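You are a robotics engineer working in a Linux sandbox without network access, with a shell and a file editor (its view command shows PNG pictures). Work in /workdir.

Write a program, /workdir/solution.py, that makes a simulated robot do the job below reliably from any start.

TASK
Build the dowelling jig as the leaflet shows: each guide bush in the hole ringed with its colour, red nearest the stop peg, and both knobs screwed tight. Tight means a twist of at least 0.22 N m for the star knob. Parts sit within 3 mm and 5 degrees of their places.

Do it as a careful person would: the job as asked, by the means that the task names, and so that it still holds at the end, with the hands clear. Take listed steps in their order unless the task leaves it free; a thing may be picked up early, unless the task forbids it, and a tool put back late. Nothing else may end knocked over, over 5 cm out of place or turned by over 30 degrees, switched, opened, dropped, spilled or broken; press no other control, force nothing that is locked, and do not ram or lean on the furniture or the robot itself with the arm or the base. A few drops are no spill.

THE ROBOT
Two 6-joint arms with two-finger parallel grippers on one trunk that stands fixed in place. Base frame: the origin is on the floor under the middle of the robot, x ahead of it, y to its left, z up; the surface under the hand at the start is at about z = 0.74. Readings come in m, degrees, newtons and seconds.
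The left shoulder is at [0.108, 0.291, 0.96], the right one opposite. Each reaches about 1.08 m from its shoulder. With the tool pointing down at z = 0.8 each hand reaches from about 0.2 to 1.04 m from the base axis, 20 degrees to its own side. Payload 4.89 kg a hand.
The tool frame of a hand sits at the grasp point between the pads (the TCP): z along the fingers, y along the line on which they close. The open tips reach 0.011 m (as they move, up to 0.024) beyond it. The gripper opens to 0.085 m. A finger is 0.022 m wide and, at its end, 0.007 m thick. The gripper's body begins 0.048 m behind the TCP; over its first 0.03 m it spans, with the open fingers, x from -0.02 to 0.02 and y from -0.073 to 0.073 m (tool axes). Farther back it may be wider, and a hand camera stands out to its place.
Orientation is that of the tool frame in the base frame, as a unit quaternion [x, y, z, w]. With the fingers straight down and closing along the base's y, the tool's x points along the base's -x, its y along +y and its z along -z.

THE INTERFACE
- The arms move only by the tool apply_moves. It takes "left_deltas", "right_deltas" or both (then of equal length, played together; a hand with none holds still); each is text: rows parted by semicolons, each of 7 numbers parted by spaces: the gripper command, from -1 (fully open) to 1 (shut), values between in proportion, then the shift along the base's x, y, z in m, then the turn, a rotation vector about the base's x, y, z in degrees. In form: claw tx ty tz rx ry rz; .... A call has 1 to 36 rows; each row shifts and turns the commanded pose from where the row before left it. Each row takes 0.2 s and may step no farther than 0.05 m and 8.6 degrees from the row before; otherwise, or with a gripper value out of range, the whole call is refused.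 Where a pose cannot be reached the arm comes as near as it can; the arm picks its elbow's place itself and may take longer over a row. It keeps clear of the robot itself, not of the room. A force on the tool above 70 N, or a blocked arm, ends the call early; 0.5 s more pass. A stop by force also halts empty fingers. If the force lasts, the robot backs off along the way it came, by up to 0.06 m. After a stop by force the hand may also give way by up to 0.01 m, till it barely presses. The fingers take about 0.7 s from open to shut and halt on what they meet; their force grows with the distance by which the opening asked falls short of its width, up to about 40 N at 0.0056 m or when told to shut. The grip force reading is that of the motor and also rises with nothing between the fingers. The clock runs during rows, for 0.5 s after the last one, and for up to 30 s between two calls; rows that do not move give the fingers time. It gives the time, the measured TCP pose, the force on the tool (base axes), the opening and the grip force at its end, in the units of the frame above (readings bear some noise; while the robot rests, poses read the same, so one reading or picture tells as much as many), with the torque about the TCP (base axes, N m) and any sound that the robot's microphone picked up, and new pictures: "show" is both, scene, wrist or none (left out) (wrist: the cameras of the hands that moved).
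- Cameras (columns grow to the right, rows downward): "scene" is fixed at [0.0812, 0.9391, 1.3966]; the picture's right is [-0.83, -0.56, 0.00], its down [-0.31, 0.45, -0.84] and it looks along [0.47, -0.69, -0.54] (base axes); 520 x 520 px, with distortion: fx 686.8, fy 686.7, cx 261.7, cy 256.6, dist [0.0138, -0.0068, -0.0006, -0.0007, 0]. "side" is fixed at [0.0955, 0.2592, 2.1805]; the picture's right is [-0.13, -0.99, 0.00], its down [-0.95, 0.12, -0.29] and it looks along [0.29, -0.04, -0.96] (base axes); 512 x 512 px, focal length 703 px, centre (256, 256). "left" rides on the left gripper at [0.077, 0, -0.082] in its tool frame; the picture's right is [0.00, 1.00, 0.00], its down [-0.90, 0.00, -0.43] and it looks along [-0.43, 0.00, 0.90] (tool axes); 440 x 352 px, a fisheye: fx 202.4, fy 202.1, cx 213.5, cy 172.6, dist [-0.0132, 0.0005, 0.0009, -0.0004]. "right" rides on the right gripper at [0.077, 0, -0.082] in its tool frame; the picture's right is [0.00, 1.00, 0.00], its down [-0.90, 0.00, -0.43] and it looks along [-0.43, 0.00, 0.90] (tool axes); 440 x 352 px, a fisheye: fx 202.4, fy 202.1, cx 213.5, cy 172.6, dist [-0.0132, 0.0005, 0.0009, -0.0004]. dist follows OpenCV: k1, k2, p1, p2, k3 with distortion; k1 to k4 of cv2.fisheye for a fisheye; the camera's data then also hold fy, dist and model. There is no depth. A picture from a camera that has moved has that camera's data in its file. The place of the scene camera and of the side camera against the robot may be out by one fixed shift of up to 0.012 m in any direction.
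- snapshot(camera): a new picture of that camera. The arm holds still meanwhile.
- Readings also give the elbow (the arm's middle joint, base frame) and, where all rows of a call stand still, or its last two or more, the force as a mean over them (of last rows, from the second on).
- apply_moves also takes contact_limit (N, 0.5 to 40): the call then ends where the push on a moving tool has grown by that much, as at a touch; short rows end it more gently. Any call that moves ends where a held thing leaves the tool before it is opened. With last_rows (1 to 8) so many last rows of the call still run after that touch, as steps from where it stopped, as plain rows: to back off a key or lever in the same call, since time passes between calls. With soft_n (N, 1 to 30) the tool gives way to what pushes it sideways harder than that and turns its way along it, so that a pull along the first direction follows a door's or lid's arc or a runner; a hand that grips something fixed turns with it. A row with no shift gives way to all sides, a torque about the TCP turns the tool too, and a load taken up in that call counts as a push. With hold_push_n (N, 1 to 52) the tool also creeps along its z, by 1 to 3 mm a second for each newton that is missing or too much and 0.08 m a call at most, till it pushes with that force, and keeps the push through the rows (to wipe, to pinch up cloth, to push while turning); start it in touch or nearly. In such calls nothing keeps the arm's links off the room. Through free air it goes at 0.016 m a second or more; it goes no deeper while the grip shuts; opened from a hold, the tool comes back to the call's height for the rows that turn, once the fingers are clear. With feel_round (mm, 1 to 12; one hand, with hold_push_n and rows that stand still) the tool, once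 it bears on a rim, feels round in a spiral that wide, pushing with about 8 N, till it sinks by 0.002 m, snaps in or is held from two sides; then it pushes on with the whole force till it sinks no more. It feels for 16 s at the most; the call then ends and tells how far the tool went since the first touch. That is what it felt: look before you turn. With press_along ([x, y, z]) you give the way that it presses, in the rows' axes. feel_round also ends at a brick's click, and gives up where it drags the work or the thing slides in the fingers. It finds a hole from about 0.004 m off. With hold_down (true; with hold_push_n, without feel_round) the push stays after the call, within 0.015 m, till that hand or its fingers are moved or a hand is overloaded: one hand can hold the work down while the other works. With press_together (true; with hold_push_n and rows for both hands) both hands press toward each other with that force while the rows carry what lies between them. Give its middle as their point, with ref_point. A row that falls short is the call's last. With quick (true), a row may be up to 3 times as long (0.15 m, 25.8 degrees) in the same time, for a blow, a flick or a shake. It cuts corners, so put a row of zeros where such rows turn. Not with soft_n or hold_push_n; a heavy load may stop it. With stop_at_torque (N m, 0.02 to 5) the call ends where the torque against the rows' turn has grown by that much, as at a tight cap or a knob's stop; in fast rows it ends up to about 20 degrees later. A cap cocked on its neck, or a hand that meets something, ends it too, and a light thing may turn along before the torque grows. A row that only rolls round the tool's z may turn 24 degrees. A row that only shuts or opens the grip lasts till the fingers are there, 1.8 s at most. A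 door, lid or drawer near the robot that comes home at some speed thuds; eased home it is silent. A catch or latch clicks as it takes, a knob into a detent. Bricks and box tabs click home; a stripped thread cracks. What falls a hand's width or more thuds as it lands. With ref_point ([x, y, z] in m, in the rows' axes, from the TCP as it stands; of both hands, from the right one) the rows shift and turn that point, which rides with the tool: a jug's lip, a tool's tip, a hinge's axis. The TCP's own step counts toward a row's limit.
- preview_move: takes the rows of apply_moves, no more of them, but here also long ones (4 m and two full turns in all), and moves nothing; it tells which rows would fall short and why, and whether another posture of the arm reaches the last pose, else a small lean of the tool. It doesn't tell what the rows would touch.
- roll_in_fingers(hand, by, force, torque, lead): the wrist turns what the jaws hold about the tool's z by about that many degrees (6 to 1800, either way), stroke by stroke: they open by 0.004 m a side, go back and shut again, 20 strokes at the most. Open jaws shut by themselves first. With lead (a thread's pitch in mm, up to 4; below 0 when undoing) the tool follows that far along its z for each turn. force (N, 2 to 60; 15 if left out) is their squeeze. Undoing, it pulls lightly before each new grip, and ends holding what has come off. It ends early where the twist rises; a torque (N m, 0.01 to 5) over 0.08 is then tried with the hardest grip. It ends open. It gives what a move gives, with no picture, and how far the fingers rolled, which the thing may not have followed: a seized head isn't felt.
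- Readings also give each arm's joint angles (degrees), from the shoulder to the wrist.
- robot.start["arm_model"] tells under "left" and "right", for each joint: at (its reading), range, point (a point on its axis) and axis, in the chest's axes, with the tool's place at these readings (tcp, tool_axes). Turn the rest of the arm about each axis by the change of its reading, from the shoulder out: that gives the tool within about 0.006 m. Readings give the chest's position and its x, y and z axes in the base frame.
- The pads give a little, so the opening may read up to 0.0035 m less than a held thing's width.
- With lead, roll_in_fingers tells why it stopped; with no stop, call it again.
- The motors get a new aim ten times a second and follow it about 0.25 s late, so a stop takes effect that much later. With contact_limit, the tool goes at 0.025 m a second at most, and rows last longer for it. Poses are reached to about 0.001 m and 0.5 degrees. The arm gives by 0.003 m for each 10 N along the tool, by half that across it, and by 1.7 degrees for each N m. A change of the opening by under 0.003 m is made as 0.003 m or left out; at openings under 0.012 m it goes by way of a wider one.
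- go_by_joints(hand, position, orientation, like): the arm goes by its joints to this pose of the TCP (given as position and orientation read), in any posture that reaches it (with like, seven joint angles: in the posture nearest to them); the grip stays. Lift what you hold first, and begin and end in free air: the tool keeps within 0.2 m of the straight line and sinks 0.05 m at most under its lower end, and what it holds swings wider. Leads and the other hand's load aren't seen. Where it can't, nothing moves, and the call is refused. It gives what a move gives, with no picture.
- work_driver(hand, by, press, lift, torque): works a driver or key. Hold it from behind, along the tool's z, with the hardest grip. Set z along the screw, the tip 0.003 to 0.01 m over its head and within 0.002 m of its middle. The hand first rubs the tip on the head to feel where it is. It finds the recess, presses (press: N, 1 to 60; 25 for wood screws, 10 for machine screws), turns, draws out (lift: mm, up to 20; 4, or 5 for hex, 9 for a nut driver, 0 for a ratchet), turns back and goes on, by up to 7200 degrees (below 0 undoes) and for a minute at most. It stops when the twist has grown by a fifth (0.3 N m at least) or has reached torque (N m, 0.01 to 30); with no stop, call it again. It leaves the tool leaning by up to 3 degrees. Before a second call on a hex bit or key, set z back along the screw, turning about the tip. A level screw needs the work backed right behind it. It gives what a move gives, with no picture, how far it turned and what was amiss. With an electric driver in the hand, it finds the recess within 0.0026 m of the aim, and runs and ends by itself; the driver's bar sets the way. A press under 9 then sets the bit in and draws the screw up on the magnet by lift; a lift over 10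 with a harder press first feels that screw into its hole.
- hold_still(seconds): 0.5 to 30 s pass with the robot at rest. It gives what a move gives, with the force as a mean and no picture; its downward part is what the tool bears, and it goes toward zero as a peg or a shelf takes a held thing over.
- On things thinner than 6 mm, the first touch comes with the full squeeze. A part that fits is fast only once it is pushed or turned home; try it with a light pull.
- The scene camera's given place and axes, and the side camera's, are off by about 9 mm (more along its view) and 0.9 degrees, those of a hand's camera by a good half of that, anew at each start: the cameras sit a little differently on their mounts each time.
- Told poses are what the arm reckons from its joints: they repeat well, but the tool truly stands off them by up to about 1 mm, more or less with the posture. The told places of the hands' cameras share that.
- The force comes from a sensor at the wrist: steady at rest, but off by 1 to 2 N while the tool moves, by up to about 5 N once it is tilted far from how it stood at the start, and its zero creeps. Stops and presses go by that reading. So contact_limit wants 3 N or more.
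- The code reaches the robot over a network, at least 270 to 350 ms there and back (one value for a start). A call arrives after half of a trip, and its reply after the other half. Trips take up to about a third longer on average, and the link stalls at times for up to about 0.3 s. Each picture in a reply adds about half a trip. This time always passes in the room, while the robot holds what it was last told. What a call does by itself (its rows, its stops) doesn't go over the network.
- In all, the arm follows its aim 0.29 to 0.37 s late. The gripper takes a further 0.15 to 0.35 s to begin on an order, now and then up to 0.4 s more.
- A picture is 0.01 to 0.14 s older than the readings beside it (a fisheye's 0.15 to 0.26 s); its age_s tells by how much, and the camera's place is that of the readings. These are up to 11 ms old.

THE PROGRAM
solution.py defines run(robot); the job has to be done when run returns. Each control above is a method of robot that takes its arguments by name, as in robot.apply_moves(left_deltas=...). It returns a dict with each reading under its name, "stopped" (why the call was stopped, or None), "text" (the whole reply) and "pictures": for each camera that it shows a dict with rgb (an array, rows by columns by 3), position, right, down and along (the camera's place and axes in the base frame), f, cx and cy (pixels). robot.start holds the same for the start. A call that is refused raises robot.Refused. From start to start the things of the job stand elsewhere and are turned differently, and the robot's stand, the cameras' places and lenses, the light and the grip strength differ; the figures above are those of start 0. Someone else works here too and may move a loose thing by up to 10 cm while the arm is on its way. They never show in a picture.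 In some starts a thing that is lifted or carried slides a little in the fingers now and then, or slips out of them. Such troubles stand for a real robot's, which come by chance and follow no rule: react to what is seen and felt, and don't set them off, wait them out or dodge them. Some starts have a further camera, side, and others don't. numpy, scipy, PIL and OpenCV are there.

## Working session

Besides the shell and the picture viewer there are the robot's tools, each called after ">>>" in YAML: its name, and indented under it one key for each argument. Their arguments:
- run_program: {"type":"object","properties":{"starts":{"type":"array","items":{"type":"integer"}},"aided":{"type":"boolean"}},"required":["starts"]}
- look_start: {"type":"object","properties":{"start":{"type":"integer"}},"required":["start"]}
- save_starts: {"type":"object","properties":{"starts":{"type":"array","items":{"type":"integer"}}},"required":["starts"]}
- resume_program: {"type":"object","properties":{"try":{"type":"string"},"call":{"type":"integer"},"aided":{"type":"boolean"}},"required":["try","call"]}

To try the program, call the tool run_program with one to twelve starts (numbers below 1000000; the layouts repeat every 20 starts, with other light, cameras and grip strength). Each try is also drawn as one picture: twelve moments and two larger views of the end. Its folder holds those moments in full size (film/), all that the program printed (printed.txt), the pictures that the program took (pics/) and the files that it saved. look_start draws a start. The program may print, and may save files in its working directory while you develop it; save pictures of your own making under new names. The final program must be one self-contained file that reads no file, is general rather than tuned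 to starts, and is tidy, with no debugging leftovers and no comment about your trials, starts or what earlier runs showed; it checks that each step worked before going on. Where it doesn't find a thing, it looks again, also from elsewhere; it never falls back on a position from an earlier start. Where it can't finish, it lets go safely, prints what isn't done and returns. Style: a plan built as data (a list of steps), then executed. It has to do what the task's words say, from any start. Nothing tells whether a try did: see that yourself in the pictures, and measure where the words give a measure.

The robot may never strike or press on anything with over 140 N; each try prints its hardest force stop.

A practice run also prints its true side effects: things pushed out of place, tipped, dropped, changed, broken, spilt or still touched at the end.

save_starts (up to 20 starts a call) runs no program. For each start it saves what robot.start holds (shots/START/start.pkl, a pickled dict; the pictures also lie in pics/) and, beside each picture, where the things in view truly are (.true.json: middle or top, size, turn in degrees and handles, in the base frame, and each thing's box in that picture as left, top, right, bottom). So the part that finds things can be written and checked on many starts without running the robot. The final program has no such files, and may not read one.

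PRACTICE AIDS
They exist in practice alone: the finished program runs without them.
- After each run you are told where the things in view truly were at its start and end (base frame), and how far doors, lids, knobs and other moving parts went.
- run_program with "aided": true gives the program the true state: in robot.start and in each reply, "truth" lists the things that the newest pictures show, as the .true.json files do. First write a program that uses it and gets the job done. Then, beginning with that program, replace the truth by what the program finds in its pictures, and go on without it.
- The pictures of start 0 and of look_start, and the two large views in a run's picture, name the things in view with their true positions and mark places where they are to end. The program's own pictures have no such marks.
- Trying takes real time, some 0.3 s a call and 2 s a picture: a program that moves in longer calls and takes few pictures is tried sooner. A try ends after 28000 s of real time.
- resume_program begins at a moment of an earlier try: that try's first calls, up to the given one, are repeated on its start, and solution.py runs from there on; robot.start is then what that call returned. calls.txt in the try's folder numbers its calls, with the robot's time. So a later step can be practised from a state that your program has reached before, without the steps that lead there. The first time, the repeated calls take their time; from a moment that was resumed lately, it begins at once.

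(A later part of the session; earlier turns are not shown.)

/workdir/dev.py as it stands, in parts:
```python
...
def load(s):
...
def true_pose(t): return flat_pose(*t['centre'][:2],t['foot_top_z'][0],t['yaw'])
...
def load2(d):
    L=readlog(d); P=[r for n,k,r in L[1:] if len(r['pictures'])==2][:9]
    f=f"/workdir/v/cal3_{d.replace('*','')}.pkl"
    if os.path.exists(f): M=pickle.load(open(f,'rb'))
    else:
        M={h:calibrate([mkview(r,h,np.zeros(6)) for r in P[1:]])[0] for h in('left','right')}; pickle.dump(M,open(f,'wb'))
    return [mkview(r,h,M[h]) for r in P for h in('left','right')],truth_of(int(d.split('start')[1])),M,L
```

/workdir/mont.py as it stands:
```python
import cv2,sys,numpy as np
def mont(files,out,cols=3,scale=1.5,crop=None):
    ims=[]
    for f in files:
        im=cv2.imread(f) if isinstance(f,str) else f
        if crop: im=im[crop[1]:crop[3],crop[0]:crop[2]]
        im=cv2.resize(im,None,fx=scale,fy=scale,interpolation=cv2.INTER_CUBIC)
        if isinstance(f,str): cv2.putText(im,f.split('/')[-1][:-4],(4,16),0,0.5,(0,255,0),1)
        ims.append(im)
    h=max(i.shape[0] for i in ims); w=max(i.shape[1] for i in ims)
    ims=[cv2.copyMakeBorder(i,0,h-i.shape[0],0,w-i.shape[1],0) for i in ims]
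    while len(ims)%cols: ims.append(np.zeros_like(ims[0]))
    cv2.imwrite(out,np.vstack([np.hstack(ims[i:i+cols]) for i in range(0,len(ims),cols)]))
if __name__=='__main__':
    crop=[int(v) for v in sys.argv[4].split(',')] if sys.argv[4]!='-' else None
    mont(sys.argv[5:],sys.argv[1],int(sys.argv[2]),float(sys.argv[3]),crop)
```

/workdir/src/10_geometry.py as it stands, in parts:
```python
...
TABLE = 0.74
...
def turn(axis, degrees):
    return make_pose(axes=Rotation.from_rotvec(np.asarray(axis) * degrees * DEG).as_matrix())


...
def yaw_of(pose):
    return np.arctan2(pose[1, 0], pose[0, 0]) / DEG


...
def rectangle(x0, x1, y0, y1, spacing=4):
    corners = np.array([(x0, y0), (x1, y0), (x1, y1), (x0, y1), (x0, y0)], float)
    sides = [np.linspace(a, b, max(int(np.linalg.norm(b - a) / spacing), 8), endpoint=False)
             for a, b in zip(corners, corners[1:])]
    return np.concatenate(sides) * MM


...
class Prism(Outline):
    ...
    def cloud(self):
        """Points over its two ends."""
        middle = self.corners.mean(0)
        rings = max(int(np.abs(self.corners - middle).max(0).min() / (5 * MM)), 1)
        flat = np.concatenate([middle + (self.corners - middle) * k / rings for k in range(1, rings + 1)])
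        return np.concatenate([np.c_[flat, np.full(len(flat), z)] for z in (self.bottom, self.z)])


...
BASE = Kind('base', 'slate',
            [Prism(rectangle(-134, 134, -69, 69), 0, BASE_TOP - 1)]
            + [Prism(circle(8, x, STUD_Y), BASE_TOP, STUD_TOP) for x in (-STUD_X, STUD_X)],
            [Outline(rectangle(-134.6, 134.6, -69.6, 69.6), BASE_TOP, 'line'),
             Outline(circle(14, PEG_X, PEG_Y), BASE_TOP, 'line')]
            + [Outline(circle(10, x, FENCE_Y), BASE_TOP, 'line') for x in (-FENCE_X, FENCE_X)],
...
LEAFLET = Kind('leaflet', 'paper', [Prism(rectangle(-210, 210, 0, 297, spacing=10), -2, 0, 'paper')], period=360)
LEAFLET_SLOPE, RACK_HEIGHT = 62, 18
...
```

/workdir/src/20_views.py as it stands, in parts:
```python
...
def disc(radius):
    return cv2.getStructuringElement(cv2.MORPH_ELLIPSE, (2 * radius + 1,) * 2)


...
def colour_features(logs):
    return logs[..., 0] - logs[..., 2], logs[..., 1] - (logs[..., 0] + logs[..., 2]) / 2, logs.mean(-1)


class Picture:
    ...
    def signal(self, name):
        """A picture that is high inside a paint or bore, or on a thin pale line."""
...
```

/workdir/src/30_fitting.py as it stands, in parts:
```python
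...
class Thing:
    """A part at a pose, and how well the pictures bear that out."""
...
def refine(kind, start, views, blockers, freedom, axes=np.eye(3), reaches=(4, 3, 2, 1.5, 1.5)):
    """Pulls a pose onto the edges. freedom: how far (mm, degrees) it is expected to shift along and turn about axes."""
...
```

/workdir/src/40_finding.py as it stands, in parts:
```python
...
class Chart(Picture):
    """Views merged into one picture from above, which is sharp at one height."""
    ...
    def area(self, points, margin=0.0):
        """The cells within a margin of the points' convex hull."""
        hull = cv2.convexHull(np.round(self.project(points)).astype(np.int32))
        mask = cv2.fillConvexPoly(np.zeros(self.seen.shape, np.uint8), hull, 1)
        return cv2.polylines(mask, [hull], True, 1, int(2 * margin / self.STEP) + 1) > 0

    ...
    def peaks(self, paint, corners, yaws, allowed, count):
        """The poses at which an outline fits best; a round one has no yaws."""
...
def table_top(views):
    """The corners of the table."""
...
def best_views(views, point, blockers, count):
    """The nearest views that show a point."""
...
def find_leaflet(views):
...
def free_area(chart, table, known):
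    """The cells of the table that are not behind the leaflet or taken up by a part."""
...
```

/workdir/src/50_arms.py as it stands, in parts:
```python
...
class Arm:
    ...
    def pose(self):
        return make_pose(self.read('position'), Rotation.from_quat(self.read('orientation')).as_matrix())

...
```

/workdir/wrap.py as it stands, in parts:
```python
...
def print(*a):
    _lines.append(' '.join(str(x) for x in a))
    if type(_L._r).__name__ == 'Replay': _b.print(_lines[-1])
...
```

```bash
cd /workdir && cat dev.py | head -70; python3 - <<'E'
import pickle
log = pickle.load(open('runs/012_start83/log.pkl','rb'))
for i,(n,kw,r) in enumerate(log[:18]):
    if kw.get('contact_limit') or i>=12:
        print(i,n,{k:(v if not isinstance(v,str) or len(v)<60 else v[:60]) for k,v in kw.items()})
        print('\n'.join(l[:300] for l in r['text'].split('\n') if not l.startswith(('right','truth','chest'))))
E
```

```text
import glob,pickle,os,sys,types,numpy as np,cv2,time
from mont import mont
src=''.join(open(f).read() for f in sorted(glob.glob('/workdir/src/[0-9]*.py')))
open('/workdir/v/sol.py','w').write(src)
sys.path.insert(0,'/workdir/v')
from sol import *
import sol
np.set_printoptions(precision=2,suppress=True,linewidth=170)
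CAMR=Rotation.from_euler('xyz',[-25.52,0,90],degrees=True).as_matrix()
def mkview(r,h,mount):
    tool=make_pose(r[h+'_position'],Rotation.from_quat(r[h+'_orientation']).as_matrix())
    v=View(r['pictures'][h],tool,r[h+'_grip_width'],mount); v.tag=r.get('tag'); v.hand=h; return v
def load(s):
    l=pickle.load(open(glob.glob(f'/workdir/runs/00[78]_start{s}')[0]+'/log.pkl','rb'))
    f=f'/workdir/v/cal2_{s}.pkl'
    if os.path.exists(f): M=pickle.load(open(f,'rb'))
    else:
        M={}
        for h in('left','right'):
            t=time.time()
            M[h],q=calibrate([mkview(r,h,np.zeros(6)) for r in l if r.get('tag') in('cal','survey')])
            old=pickle.load(open(f'/workdir/v/cal{s}.pkl','rb'))[h]
            print(s,h,(M[h]-old)/np.repeat((MM,DEG),3),round(q,2),round(time.time()-t,1))
        pickle.dump(M,open(f,'wb'))
    T=[]
    for r in l:
        for t in r.get('truth',[]):
            if not any(o['name']==t['name'] and np.linalg.norm(np.array(o['centre'])-t['centre'])<0.01 for o in T): T.append(t)
    return [mkview(r,h,M[h]) for r in l[1:] for h in('left','right') if h in r['pictures']],T
KIND={'black jig base':BASE,'stop peg':PEG,'cherry fence':FENCE,'red guide bush':RED,'yellow guide bush':YELLOW,'blue guide bush':BLUE,'maple guide bar':BAR,'walnut spacer':SPACER,'wide washer':WASHER,'star knob':KNOB}
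def true_pose(t): return flat_pose(*t['centre'][:2],t['foot_top_z'][0],t['yaw'])
def draw(view,items,centre=None,half=40,scale=4,blockers=[]):
    im=view.rgb[...,::-1].astype(np.uint8)
    c=view.project(np.array(centre)) if centre is not None else np.array([220,176])
    hx,hy=(half,half) if centre is not None else (220,176)
    A=np.array([[scale,0,(hx-c[0])*scale],[0,scale,(hy-c[1])*scale]],float)
    out=cv2.warpAffine(im,A,(int(2*hx*scale),int(2*hy*scale)),flags=cv2.INTER_CUBIC)
    for kind,pose in items:
        for name,P,S in visible_edges(kind,pose,view,blockers):
            for p in view.project(P)@A[:,:2].T+A[:,2]:
                cv2.circle(out,(int(round(p[0]*16)),int(round(p[1]*16))),14,(0,255,0),-1,cv2.LINE_AA,4)
    return out
def readlog(d):
    L=pickle.load(open(glob.glob(f'/workdir/runs/{d}')[0]+'/log.pkl','rb'))
    for _,_,r in L:
        for p in r['pictures'].values(): p['rgb']=cv2.imdecode(p['rgb'],1)
    return L
def truth_of(layout):
    return load(20+layout%20)[1]
def load2(d):
    L=readlog(d); P=[r for n,k,r in L[1:] if len(r['pictures'])==2][:9]
    f=f"/workdir/v/cal3_{d.replace('*','')}.pkl"
    if os.path.exists(f): M=pickle.load(open(f,'rb'))
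    else:
        M={h:calibrate([mkview(r,h,np.zeros(6)) for r in P[1:]])[0] for h in('left','right')}; pickle.dump(M,open(f,'wb'))
    return [mkview(r,h,M[h]) for r in P for h in('left','right')],truth_of(int(d.split('start')[1])),M,L
12 apply_moves {'show': 'wrist', 'left_deltas': '0.29412 0.00026 0.00038 -0.02522 -0.12143 -0.04151 -0.16770;'}
t: 76.2
left_position: [0.2796, 0.2724, 0.8043]
left_orientation: [0.134, 0.991, 0.0, 0.002]
left_force: [0.1, -0.2, 0.1]
left_mean force: [0.59, -0.1, 0.26]
left_wrist_torque: [0.0, 0.04, 0.0]
left_grip_width: 0.0299
left_grasp_force: 0.1
left_joint angles: [3.4, -11.3, 0.0, 158.8, 147.7, 89.9, -12.0]
left_elbow: [-0.024, 0.4179, 1.377]
left joints allow a turn about the tool's z of: [160.0, -180.0]
13 apply_moves {'show': 'none', 'left_deltas': '0.29412 0.00004 0.00006 -0.00354 0.00491 0.03772 0.02233; 0.', 'contact_limit': 5}
t: 78.1
left_position: [0.2799, 0.2724, 0.7973]
left_orientation: [0.134, 0.991, 0.0, 0.002]
left_force: [-0.1, 0.9, 0.7]
left_wrist_torque: [-0.15, 0.01, 0.0]
left_grip_width: 0.0299
left_grasp_force: 0.0
left_joint angles: [3.4, -9.0, 0.0, 159.4, 150.5, 89.9, -12.0]
left_elbow: [-0.0071, 0.4169, 1.3801]
left hand out of reach, approached as far as the arm can: row 3 (row 3: the arm would meet the robot's body; short by 0.004 m and 0.0 degrees)
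left joints allow a turn about the tool's z of: [160.0, -180.0]
14 apply_moves {'show': 'wrist', 'left_deltas': '0.29412 0.00000 0.00000 0.03568 -0.00000 -0.00000 0.00000; 0'}
t: 81.5
left_position: [0.2927, 0.2576, 0.9607]
left_orientation: [0.421, 0.907, 0.0, -0.001]
left_force: [0.1, 0.7, -0.5]
left_mean force: [0.03, 0.63, -0.08]
left_wrist_torque: [-0.14, 0.06, 0.02]
left_grip_width: 0.0299
left_grasp_force: 0.0
left_joint angles: [6.7, -31.6, 0.0, 139.3, 107.5, 90.0, -43.1]
left_elbow: [-0.1621, 0.4389, 1.322]
left joints allow a turn about the tool's z of: [130.0, -210.0]
15 apply_moves {'show': 'wrist', 'left_deltas': '0.29412 -0.00000 0.00234 -0.00005 0.00969 -0.01420 7.67679; '}
t: 86.0
left_position: [0.2933, 0.2879, 0.959]
left_orientation: [-0.422, 0.907, -0.001, 0.0]
left_force: [-0.3, -0.2, -0.3]
left_mean force: [-0.15, -0.23, 0.03]
left_wrist_torque: [0.02, -0.01, 0.02]
left_grip_width: 0.0299
left_grasp_force: 0.1
left_joint angles: [-0.6, -35.3, 0.0, 141.0, 105.6, 89.9, 49.3]
left_elbow: [-0.186, 0.4102, 1.3071]
left joints allow a turn about the tool's z of: [220.0, -120.0]
16 apply_moves {'show': 'wrist', 'left_deltas': '0.29412 -0.00172 -0.00195 -0.00238 0.01942 -0.00786 -8.17576'}
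t: 96.6
left_position: [0.2787, 0.2728, 0.8541]
left_orientation: [0.134, 0.991, 0.0, -0.002]
left_force: [0.3, 0.8, 0.7]
left_mean force: [0.53, 0.27, 0.29]
left_wrist_torque: [-0.14, 0.09, 0.01]
left_grip_width: 0.0299
left_grasp_force: 0.0
left_joint angles: [3.5, -23.9, 0.0, 153.9, 129.8, 90.1, -11.9]
left_elbow: [-0.112, 0.423, 1.3478]
left joints allow a turn about the tool's z of: [160.0, -180.0]
17 apply_moves {'show': 'wrist', 'left_deltas': '0.29412 0.00019 -0.00003 -0.02477 -0.01558 -0.11389 -0.05128'}
t: 98.8
left_position: [0.2804, 0.2724, 0.8047]
left_orientation: [0.134, 0.991, 0.0, -0.002]
left_force: [-0.1, 0.0, 0.7]
left_mean force: [0.32, 0.05, 0.18]
left_wrist_torque: [-0.04, 0.02, 0.02]
left_grip_width: 0.0299
left_grasp_force: 0.0
left_joint angles: [3.5, -11.2, 0.0, 158.5, 147.1, 90.1, -11.8]
left_elbow: [-0.0228, 0.418, 1.3772]
left joints allow a turn about the tool's z of: [160.0, -180.0]
```

View /workdir/runs/012_start81/film.png

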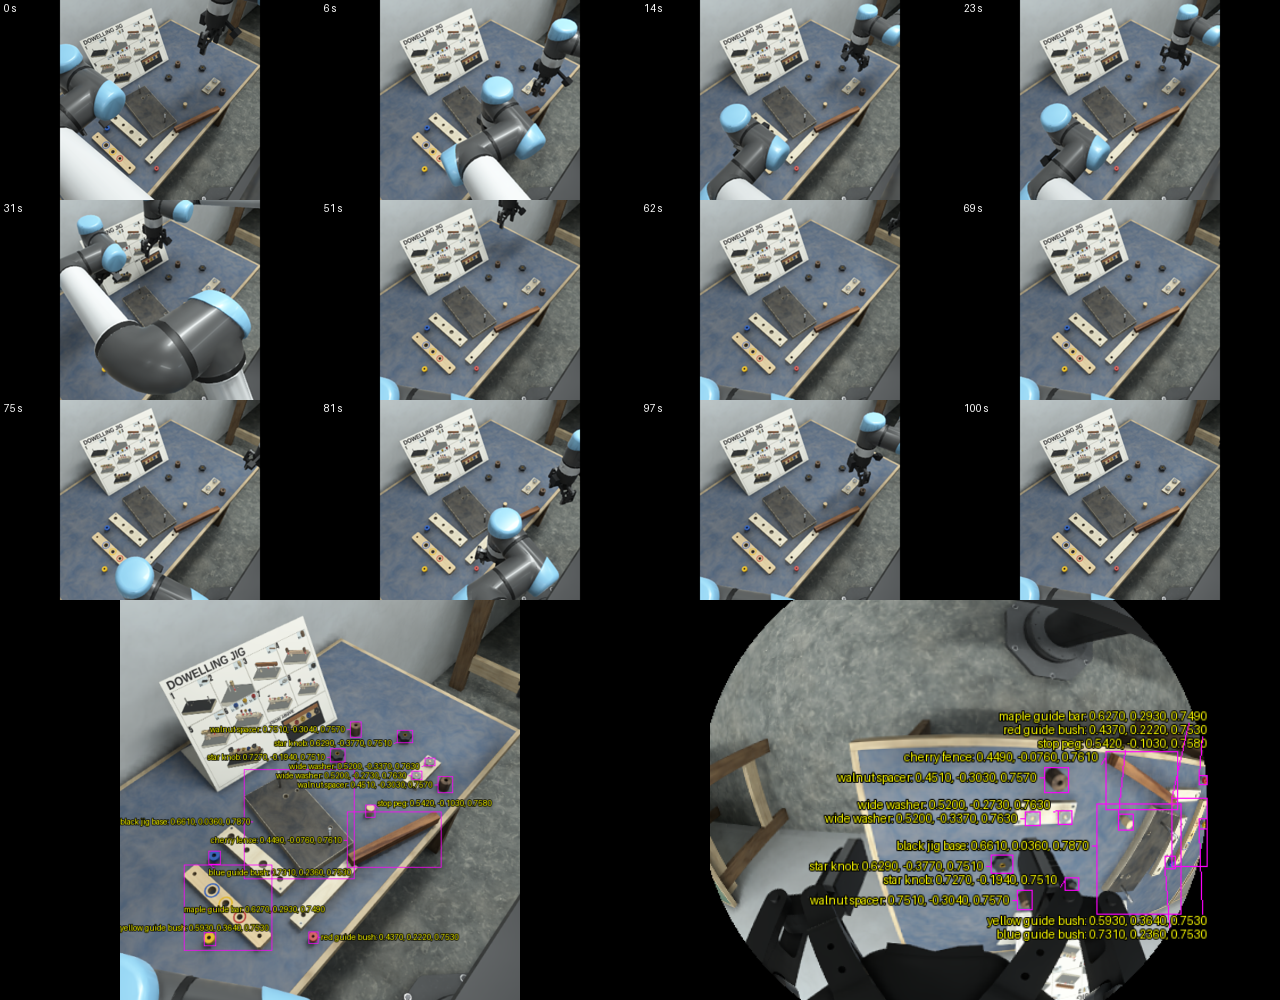

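```bash
cd /workdir && cat > t16.py <<'E'
from dev import *
views,T,M,L=load2(sys.argv[1])
leaflet=find_leaflet(views); table=table_top(views)
print(table, leaflet.pose[:3,3])
table[:,0]=table[:,0].clip(None, leaflet.pose[0,3]+0.12)
chart=Chart(views,TABLE+0.02)
allowed=free_area(chart,table,[leaflet])
spots=chart.peaks('slate',BASE.solids[0].corners,range(0,180,4),allowed,5)
for s in spots: print(s[:3,3],yaw_of(s))
t=[t for t in T if 'base' in t['name']][0]; print(t['centre'],t['yaw'])
im=(np.exp(chart.logs)*80).clip(0,255).astype(np.uint8)[...,::-1]
sig=np.repeat((chart.signal('slate')*255).astype(np.uint8)[...,None],3,2)
sig[~allowed]=(0,0,90)
cv2.imwrite('v/m.png',np.vstack([im[::-1,::-1],sig[::-1,::-1]]))
f=np.stack(colour_features(chart.logs),-1)
a=chart.area(Thing(BASE,true_pose(t)).cloud())
print(np.percentile(f[a],[10,25,50,75,90],axis=0))
E
python3 t16.py 012_start81
```

```text
[[ 0.17  0.72]
 [ 0.2  -0.73]
 [ 1.08 -0.71]
 [ 1.05  0.73]] [0.39 0.13 0.74]
[ 0.49 -0.69  0.76] 80.0
[ 0.41 -0.69  0.76] 176.0
[0.16 0.31 0.76] 116.00000000000001
[0.52 0.64 0.76] 0.0
[ 0.3  -0.06  0.76] 140.0
[0.661, 0.036, 0.787] 168.0
[[ 0.21  0.02 -0.38]
 [ 0.23  0.02 -0.22]
 [ 0.25  0.02 -0.12]
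 [ 0.27  0.03 -0.04]
 [ 0.29  0.03  0.03]]
```

View /workdir/v/m.png

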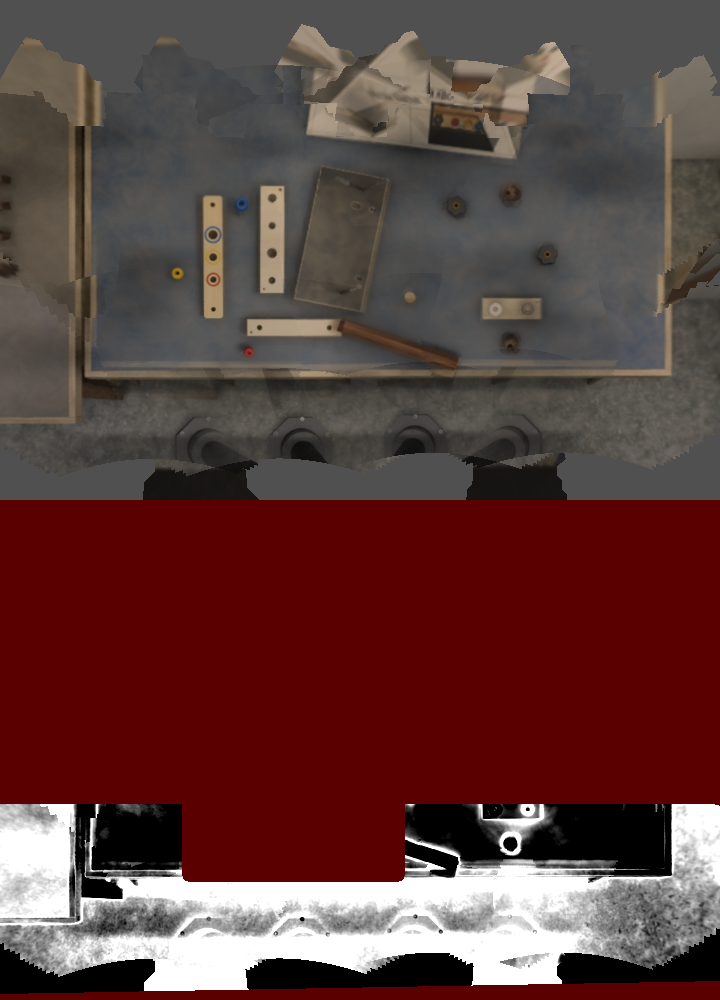

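```bash
cd /workdir && cat > t17.py <<'E'
from dev import *
for d in sorted(os.listdir('runs')):
    if d[:3] not in ('009','010','011','012') or (len(sys.argv)>1 and d not in sys.argv[1:]): continue
    try: views,T,M,L=load2(d)
    except Exception as e: print(d,'skip',e); continue
    first=find_leaflet(views[:2])
    chart = Chart(views, TABLE)
    fits=[]
    for guess in chart.peaks('paper', rectangle(-210, 210, 0, 40), range(-140, -39, 4), chart.seen, 4):
        pose = guess @ turn(X, LEAFLET_SLOPE)
        seen = best_views(views, pose[:3, 3], [], 6)
        fits.append(refine(LEAFLET, pose, seen, [], (20, 20, 0.1, 3, 0.1, 4), guess[:3, :3], reaches=(8, 6, 4, 3)))
    print(d,'first',round(first.match,2),first.pose[:2,3],round(yaw_of(first.pose)),[(round(f.match,2),f.pose[:2,3],round(yaw_of(f.pose))) for f in fits])
    bare = cv2.morphologyEx((chart.signal('table') * chart.seen > 0.6).astype(np.uint8), cv2.MORPH_OPEN, disc(4))
    n, labels, stats, _ = cv2.connectedComponentsWithStats(bare)
    warm=colour_features(chart.logs)[0]
    areas = stats[:, cv2.CC_STAT_AREA]
    print('    ',[(int(areas[k]),round(float(np.median(warm[labels==k])),2)) for k in range(1,n) if areas[k]>0.03*areas[1:].max()], table_top(views).ravel())
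E
python3 t17.py
```

```text
009_start40 first 0.77 [0.79 0.15] -86 [(0.21, array([0.63, 0.47]), -106), (0.2, array([0.96, 0.1 ]), -88), (0.87, array([0.79, 0.15]), -86), (0.16, array([0.91, 0.23]), -104)]
     [(136606, -0.01)] [ 0.36 -0.47  1.02 -0.47  1.02  0.69  0.36  0.69]
009_start42 first 0.68 [ 0.69 -0.02] -96 [(0.2, array([0.32, 0.3 ]), -90), (0.3, array([0.32, 0.07]), -90), (0.83, array([ 0.69, -0.02]), -96), (0.12, array([ 0.98, -0.15]), -94)]
     [(141209, 0.0)] [ 0.25 -0.57  0.92 -0.58  0.92  0.59  0.26  0.59]
009_start43 first 0.65 [ 0.7  -0.06] -91 [(0.15, array([ 0.98, -0.19]), -93), (0.18, array([0.61, 0.41]), -87), (0.8, array([ 0.7 , -0.06]), -91), (0.22, array([0.61, 0.41]), -87)]
     [(145818, -0.0)] [ 0.26 -0.62  0.92 -0.62  0.92  0.54  0.26  0.54]
009_start46 first 0.57 [0.81 0.02] -94 [(0.64, array([0.81, 0.02]), -95), (0.56, array([0.34, 0.03]), -90), (0.54, array([0.34, 0.02]), -90), (0.37, array([0.34, 0.24]), -90)]
     [(136327, -0.01)] [ 0.35 -0.57  1.02 -0.57  1.02  0.59  0.36  0.59]
009_start48 first 0.58 [ 0.81 -0.02] -86 [(0.14, array([0.67, 0.4 ]), -108), (0.09, array([0.41, 0.33]), -90), (0.75, array([ 0.81, -0.01]), -86), (0.25, array([0.42, 0.11]), -90)]
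     [(134897, 0.0)] [ 0.35 -0.52  1.02 -0.53  1.02  0.64  0.36  0.64]
009_start54 first 0.7 [ 0.71 -0.11] -86 [(0.23, array([0.32, 0.24]), -90), (0.79, array([ 0.71, -0.11]), -86), (0.14, array([0.43, 0.35]), -93), (0.3, array([0.32, 0.05]), -90)]
     [(146631, -0.0)] [ 0.26 -0.57  0.92 -0.57  0.92  0.59  0.26  0.59]
009_start57 first 0.6 [ 0.81 -0.04] -95 [(0.68, array([ 0.81, -0.03]), -95), (0.22, array([ 0.97, -0.18]), -91), (0.08, array([0.42, 0.2 ]), -94), (0.38, array([0.34, 0.26]), -90)]
     [(140087, -0.0)] [ 0.36 -0.62  1.02 -0.62  1.02  0.54  0.36  0.54]
009_start58 first 0.58 [0.76 0.02] -95 [(0.11, array([0.82, 0.01]), -94), (0.1, array([0.95, 0.03]), -93), (0.71, array([0.76, 0.02]), -96), (0.07, array([0.92, 0.04]), -58)]
     [(141719, 0.0)] [ 0.3   0.64  0.31 -0.53  0.97 -0.52  0.97  0.65]
010_start48 first 0.59 [ 0.81 -0.02] -86 [(0.08, array([0.67, 0.42]), -108), (0.08, array([0.41, 0.18]), -90), (0.75, array([ 0.81, -0.01]), -86), (0.19, array([ 0.91, -0.11]), -87)]
     [(135906, 0.0)] [ 0.36 -0.52  1.02 -0.52  1.02  0.64  0.36  0.64]
010_start57 first 0.61 [ 0.81 -0.04] -95 [(0.68, array([ 0.81, -0.03]), -95), (0.1, array([ 0.95, -0.01]), -52), (0.09, array([0.42, 0.2 ]), -94), (0.37, array([0.34, 0.26]), -90)]
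     [(140468, -0.0)] [ 0.36 -0.62  1.02 -0.62  1.02  0.54  0.36  0.54]
011_start60 first 0.7 [0.79 0.15] -86 [(0.11, array([0.62, 0.43]), -103), (0.78, array([0.79, 0.15]), -86), (0.16, array([0.96, 0.17]), -88), (0.08, array([0.89, 0.03]), -55)]
     [(140148, -0.01)] [ 0.35 -0.47  1.02 -0.47  1.02  0.69  0.35  0.69]
011_start63 first 0.68 [ 0.7  -0.06] -91 [(0.78, array([ 0.7 , -0.06]), -91), (0.2, array([0.61, 0.41]), -88), (0.27, array([0.61, 0.41]), -87), (0.49, array([ 0.24, -0.04]), -90)]
     [(146464, 0.0)] [ 0.26 -0.62  0.92 -0.62  0.92  0.54  0.26  0.54]
011_start65 first 0.56 [0.82 0.  ] -97 [(0.71, array([0.81, 0.  ]), -97), (0.19, array([0.7 , 0.23]), -44), (0.4, array([0.39, 0.29]), -90), (0.19, array([0.38, 0.3 ]), -92)]
     [(123720, -0.0)] [ 0.41 -0.67  1.07 -0.67  1.07  0.49  0.41  0.49]
011_start68 first 0.59 [ 0.81 -0.02] -86 [(0.12, array([0.66, 0.4 ]), -109), (0.74, array([ 0.81, -0.01]), -86), (0.07, array([0.41, 0.18]), -90), (0.09, array([0.95, 0.24]), -121)]
     [(135001, 0.0)] [ 0.36 -0.52  1.02 -0.52  1.02  0.64  0.36  0.64]
011_start77 first 0.68 [ 0.81 -0.04] -96 [(0.7, array([ 0.81, -0.04]), -95), (0.21, array([0.42, 0.22]), -90), (0.22, array([0.42, 0.25]), -90), (0.44, array([0.34, 0.25]), -90)]
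     [(137656, -0.0)] [ 0.36  0.54  0.36 -0.62  1.02 -0.62  1.02  0.54]
011_start78 first 0.63 [0.76 0.02] -96 [(0.7, array([0.76, 0.02]), -96), (0.15, array([0.95, 0.03]), -93), (0.11, array([0.82, 0.01]), -94), (0.54, array([ 0.29, -0.05]), -90)]
     [(139887, 0.0)] [ 0.3   0.64  0.31 -0.53  0.97 -0.52  0.97  0.65]
012_start80 first 0.73 [0.79 0.15] -86 [(0.14, array([0.63, 0.47]), -105), (0.22, array([0.97, 0.22]), -90), (0.79, array([0.79, 0.15]), -86), (0.17, array([0.92, 0.23]), -104)]
     [(22213, 0.06), (139972, -0.02)] [ 0.19 -0.72  1.02 -0.72  1.02  0.69  0.2   0.7 ]
012_start81 first 0.66 [ 0.86 -0.1 ] -97 [(0.09, array([0.46, 0.04]), -90), (0.44, array([0.39, 0.13]), -90), (0.1, array([0.45, 0.25]), -83), (0.24, array([ 1.03, -0.24]), -94)]
     [(32357, 0.1), (129153, -0.01)] [ 0.17  0.72  0.2  -0.73  1.08 -0.71  1.05  0.73]
012_start82 first 0.65 [ 0.69 -0.02] -95 [(0.11, array([ 0.97, -0.15]), -89), (0.23, array([0.32, 0.24]), -90), (0.79, array([ 0.69, -0.02]), -95), (0.1, array([0.98, 0.06]), -96)]
     [(141334, 0.0)] [ 0.25 -0.57  0.92 -0.58  0.92  0.59  0.26  0.59]
012_start83 first 0.56 [ 0.7  -0.06] -91 [(0.29, array([0.97, 0.72]), -93), (0.27, array([0.61, 0.41]), -87), (0.53, array([ 0.24, -0.04]), -90), (0.73, array([ 0.7 , -0.06]), -91)]
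     [(146177, 0.0)] [ 0.26 -0.62  0.92 -0.62  0.92  0.54  0.26  0.54]
012_start89 first 0.69 [ 0.88 -0.01] -90 [(0.08, array([0.96, 0.26]), -123), (0.75, array([ 0.88, -0.01]), -91), (0.12, array([0.92, 0.24]), -131), (0.77, array([ 0.88, -0.01]), -91)]
     [(4847, 0.11), (133594, -0.01)] [ 0.4   0.54  0.41 -0.62  1.07 -0.62  1.07  0.55]
012_start91 first 0.72 [0.89 0.08] -91 [(0.83, array([0.89, 0.08]), -91), (0.13, array([0.52, 0.34]), -90), (0.83, array([0.89, 0.08]), -91), (0.66, array([0.44, 0.11]), -90)]
     [(62355, 0.02), (123208, -0.02)] [ 0.2  -0.72  1.09 -0.72  1.09  0.72  0.2   0.72]
```

```bash
cd /workdir && for s in 80 91; do echo == $s; grep -E "^[A-Z]|jig|rolled|felt" runs/012_start$s/out.txt | awk '/^[A-Z]/{printf "\n%s |", $0; next} /jig/{printf " j%s %s", $2, $NF; next} {printf " {%s}", substr($0,1,150)}'; echo; done
```

```text
== 80

STOP PEG 33 195.2 |
Trouble: the stop peg is not where it was. | j0.70 -0.08 j0.77 -0.07 j0.57 0.13
FENCE 58 307.9 | j0.53 -0.1 j0.49 -0.03 j0.61 0.18
FIRST SPACER 80 382.1 | j0.62 -0.09 j0.60 0.01 j0.59 0.07
SECOND SPACER 94 427.1 | j0.73 -0.09 j0.72 0.01 j0.62 -0.09
GUIDE BAR 106 470.9 | j0.62 0.2 j0.58 -0.05 j0.61 -0.06
RED BUSH 121 519.7 | j0.72 0.32 j0.71 -0.05 j0.74 0.01
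YELLOW BUSH 134 560.4 | j0.81 -0.13 j0.79 -0.0 j0.70 0.09
BLUE BUSH 147 600.5 | j0.68 0.01 j0.69 -0.02 j0.66 -0.01
FIRST WASHER 160 639.8 | j0.53 0.08 j0.51 -0.16 j0.57 0.02
SECOND WASHER 173 679.1 | j0.66 0.1 j0.67 0.03 j0.62 -0.18
FIRST KNOB 185 715.2 | j0.57 -0.08 j0.55 -0.02 {  rolled [529.   30.8 855.6] ['strokes: 7'] : 1090.} {  rolled [528.1  30.3 852.7] ['strokes: 6'] : 900.0} {  rolled [527.   30.2 852.1] ['stopped: the twist at the wrist rose to the torque asked for'] : 203.0} j0.57 -5.25
SECOND KNOB 200 927.2 | j0.66 0.25 j0.66 -0.03 {  rolled [613.3 223.3 853. ] ['strokes: 7'] : 1080.} {  rolled [613.  224.2 851.2] ['strokes: 6'] : 900.0} {  rolled [613.1 224.3 850.5] ['stopped: the twist at the wrist rose to the torque asked for'] : 199.0} j0.66 -1.18
The jig is built. |
== 91

STOP PEG 17 96.7 | j0.44 -0.01 j0.51 -0.04 {  felt [ 0.59  0.24 -0.06] [-0.07 -0.01  0.12] [0.3, 1.6, 8.1] -0.03 0.0197 ['the left tool .0003, -0.0004, -0.0002]']} j0.55 -2.14
FENCE 34 186.5 | j0.50 0.02 j0.61 -0.04 j0.52 0.11
FIRST SPACER 48 231.0 | j0.77 -0.11 j0.77 0.0 j0.73 -0.21
SECOND SPACER 61 270.9 |
Trouble: the spacer is not where it was. | j0.65 -0.1 j0.66 0.03 {  felt [ 0.66  1.1  -0.54] [ 1.34 -0.34 -0.11] [-0.4, 0.4, 1.8] 0.01 0.0292 ['the right tool0.0005, -0.0004, -0.0695]', 'stopped in rowears again, or } j0.67 0.12
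GUIDE BAR 78 330.1 | j0.27 0.04 j0.32 -0.02 j0.63 0.06
RED BUSH 93 378.7 | j0.71 0.13 j0.73 0.0 j0.76 -0.21
YELLOW BUSH 106 420.4 | j0.67 0.16 j0.69 -0.02 j0.68 -0.09
BLUE BUSH 120 466.8 | j0.59 0.13 j0.65 -0.02 j0.64 0.05
FIRST WASHER 133 507.6 | j0.68 -0.09 j0.67 0.0 j0.67 -0.02
SECOND WASHER 146 543.6 |
Trouble: the washer is not where it was. | j0.60 -0.03 j0.57 -0.03 j0.71 -0.01
FIRST KNOB 165 621.2 | j0.66 0.07 j0.63 -0.01 {  rolled [717.9 214.4 855.3] ['strokes: 7'] : 1010.} {  rolled [718.5 214.5 853.5] ['strokes: 6'] : 900.0} {  rolled [718.1 214.5 853.5] ['stopped: the twist at the wrist rose to the torque asked for'] : 279.0} j0.62 -5.68
SECOND KNOB 181 836.2 | j0.65 -0.07 j0.63 0.0 {  rolled [687.8   4.2 855.2] ['strokes: 7'] : 1110.} {  rolled [688.5   4.8 853.4] ['strokes: 6'] : 900.0} {  rolled [687.5   5.7 852.8] ['stopped: the twist at the wrist rose to the torque asked for'] : 129.0} j0.70 -0.14
The jig is built. |
```

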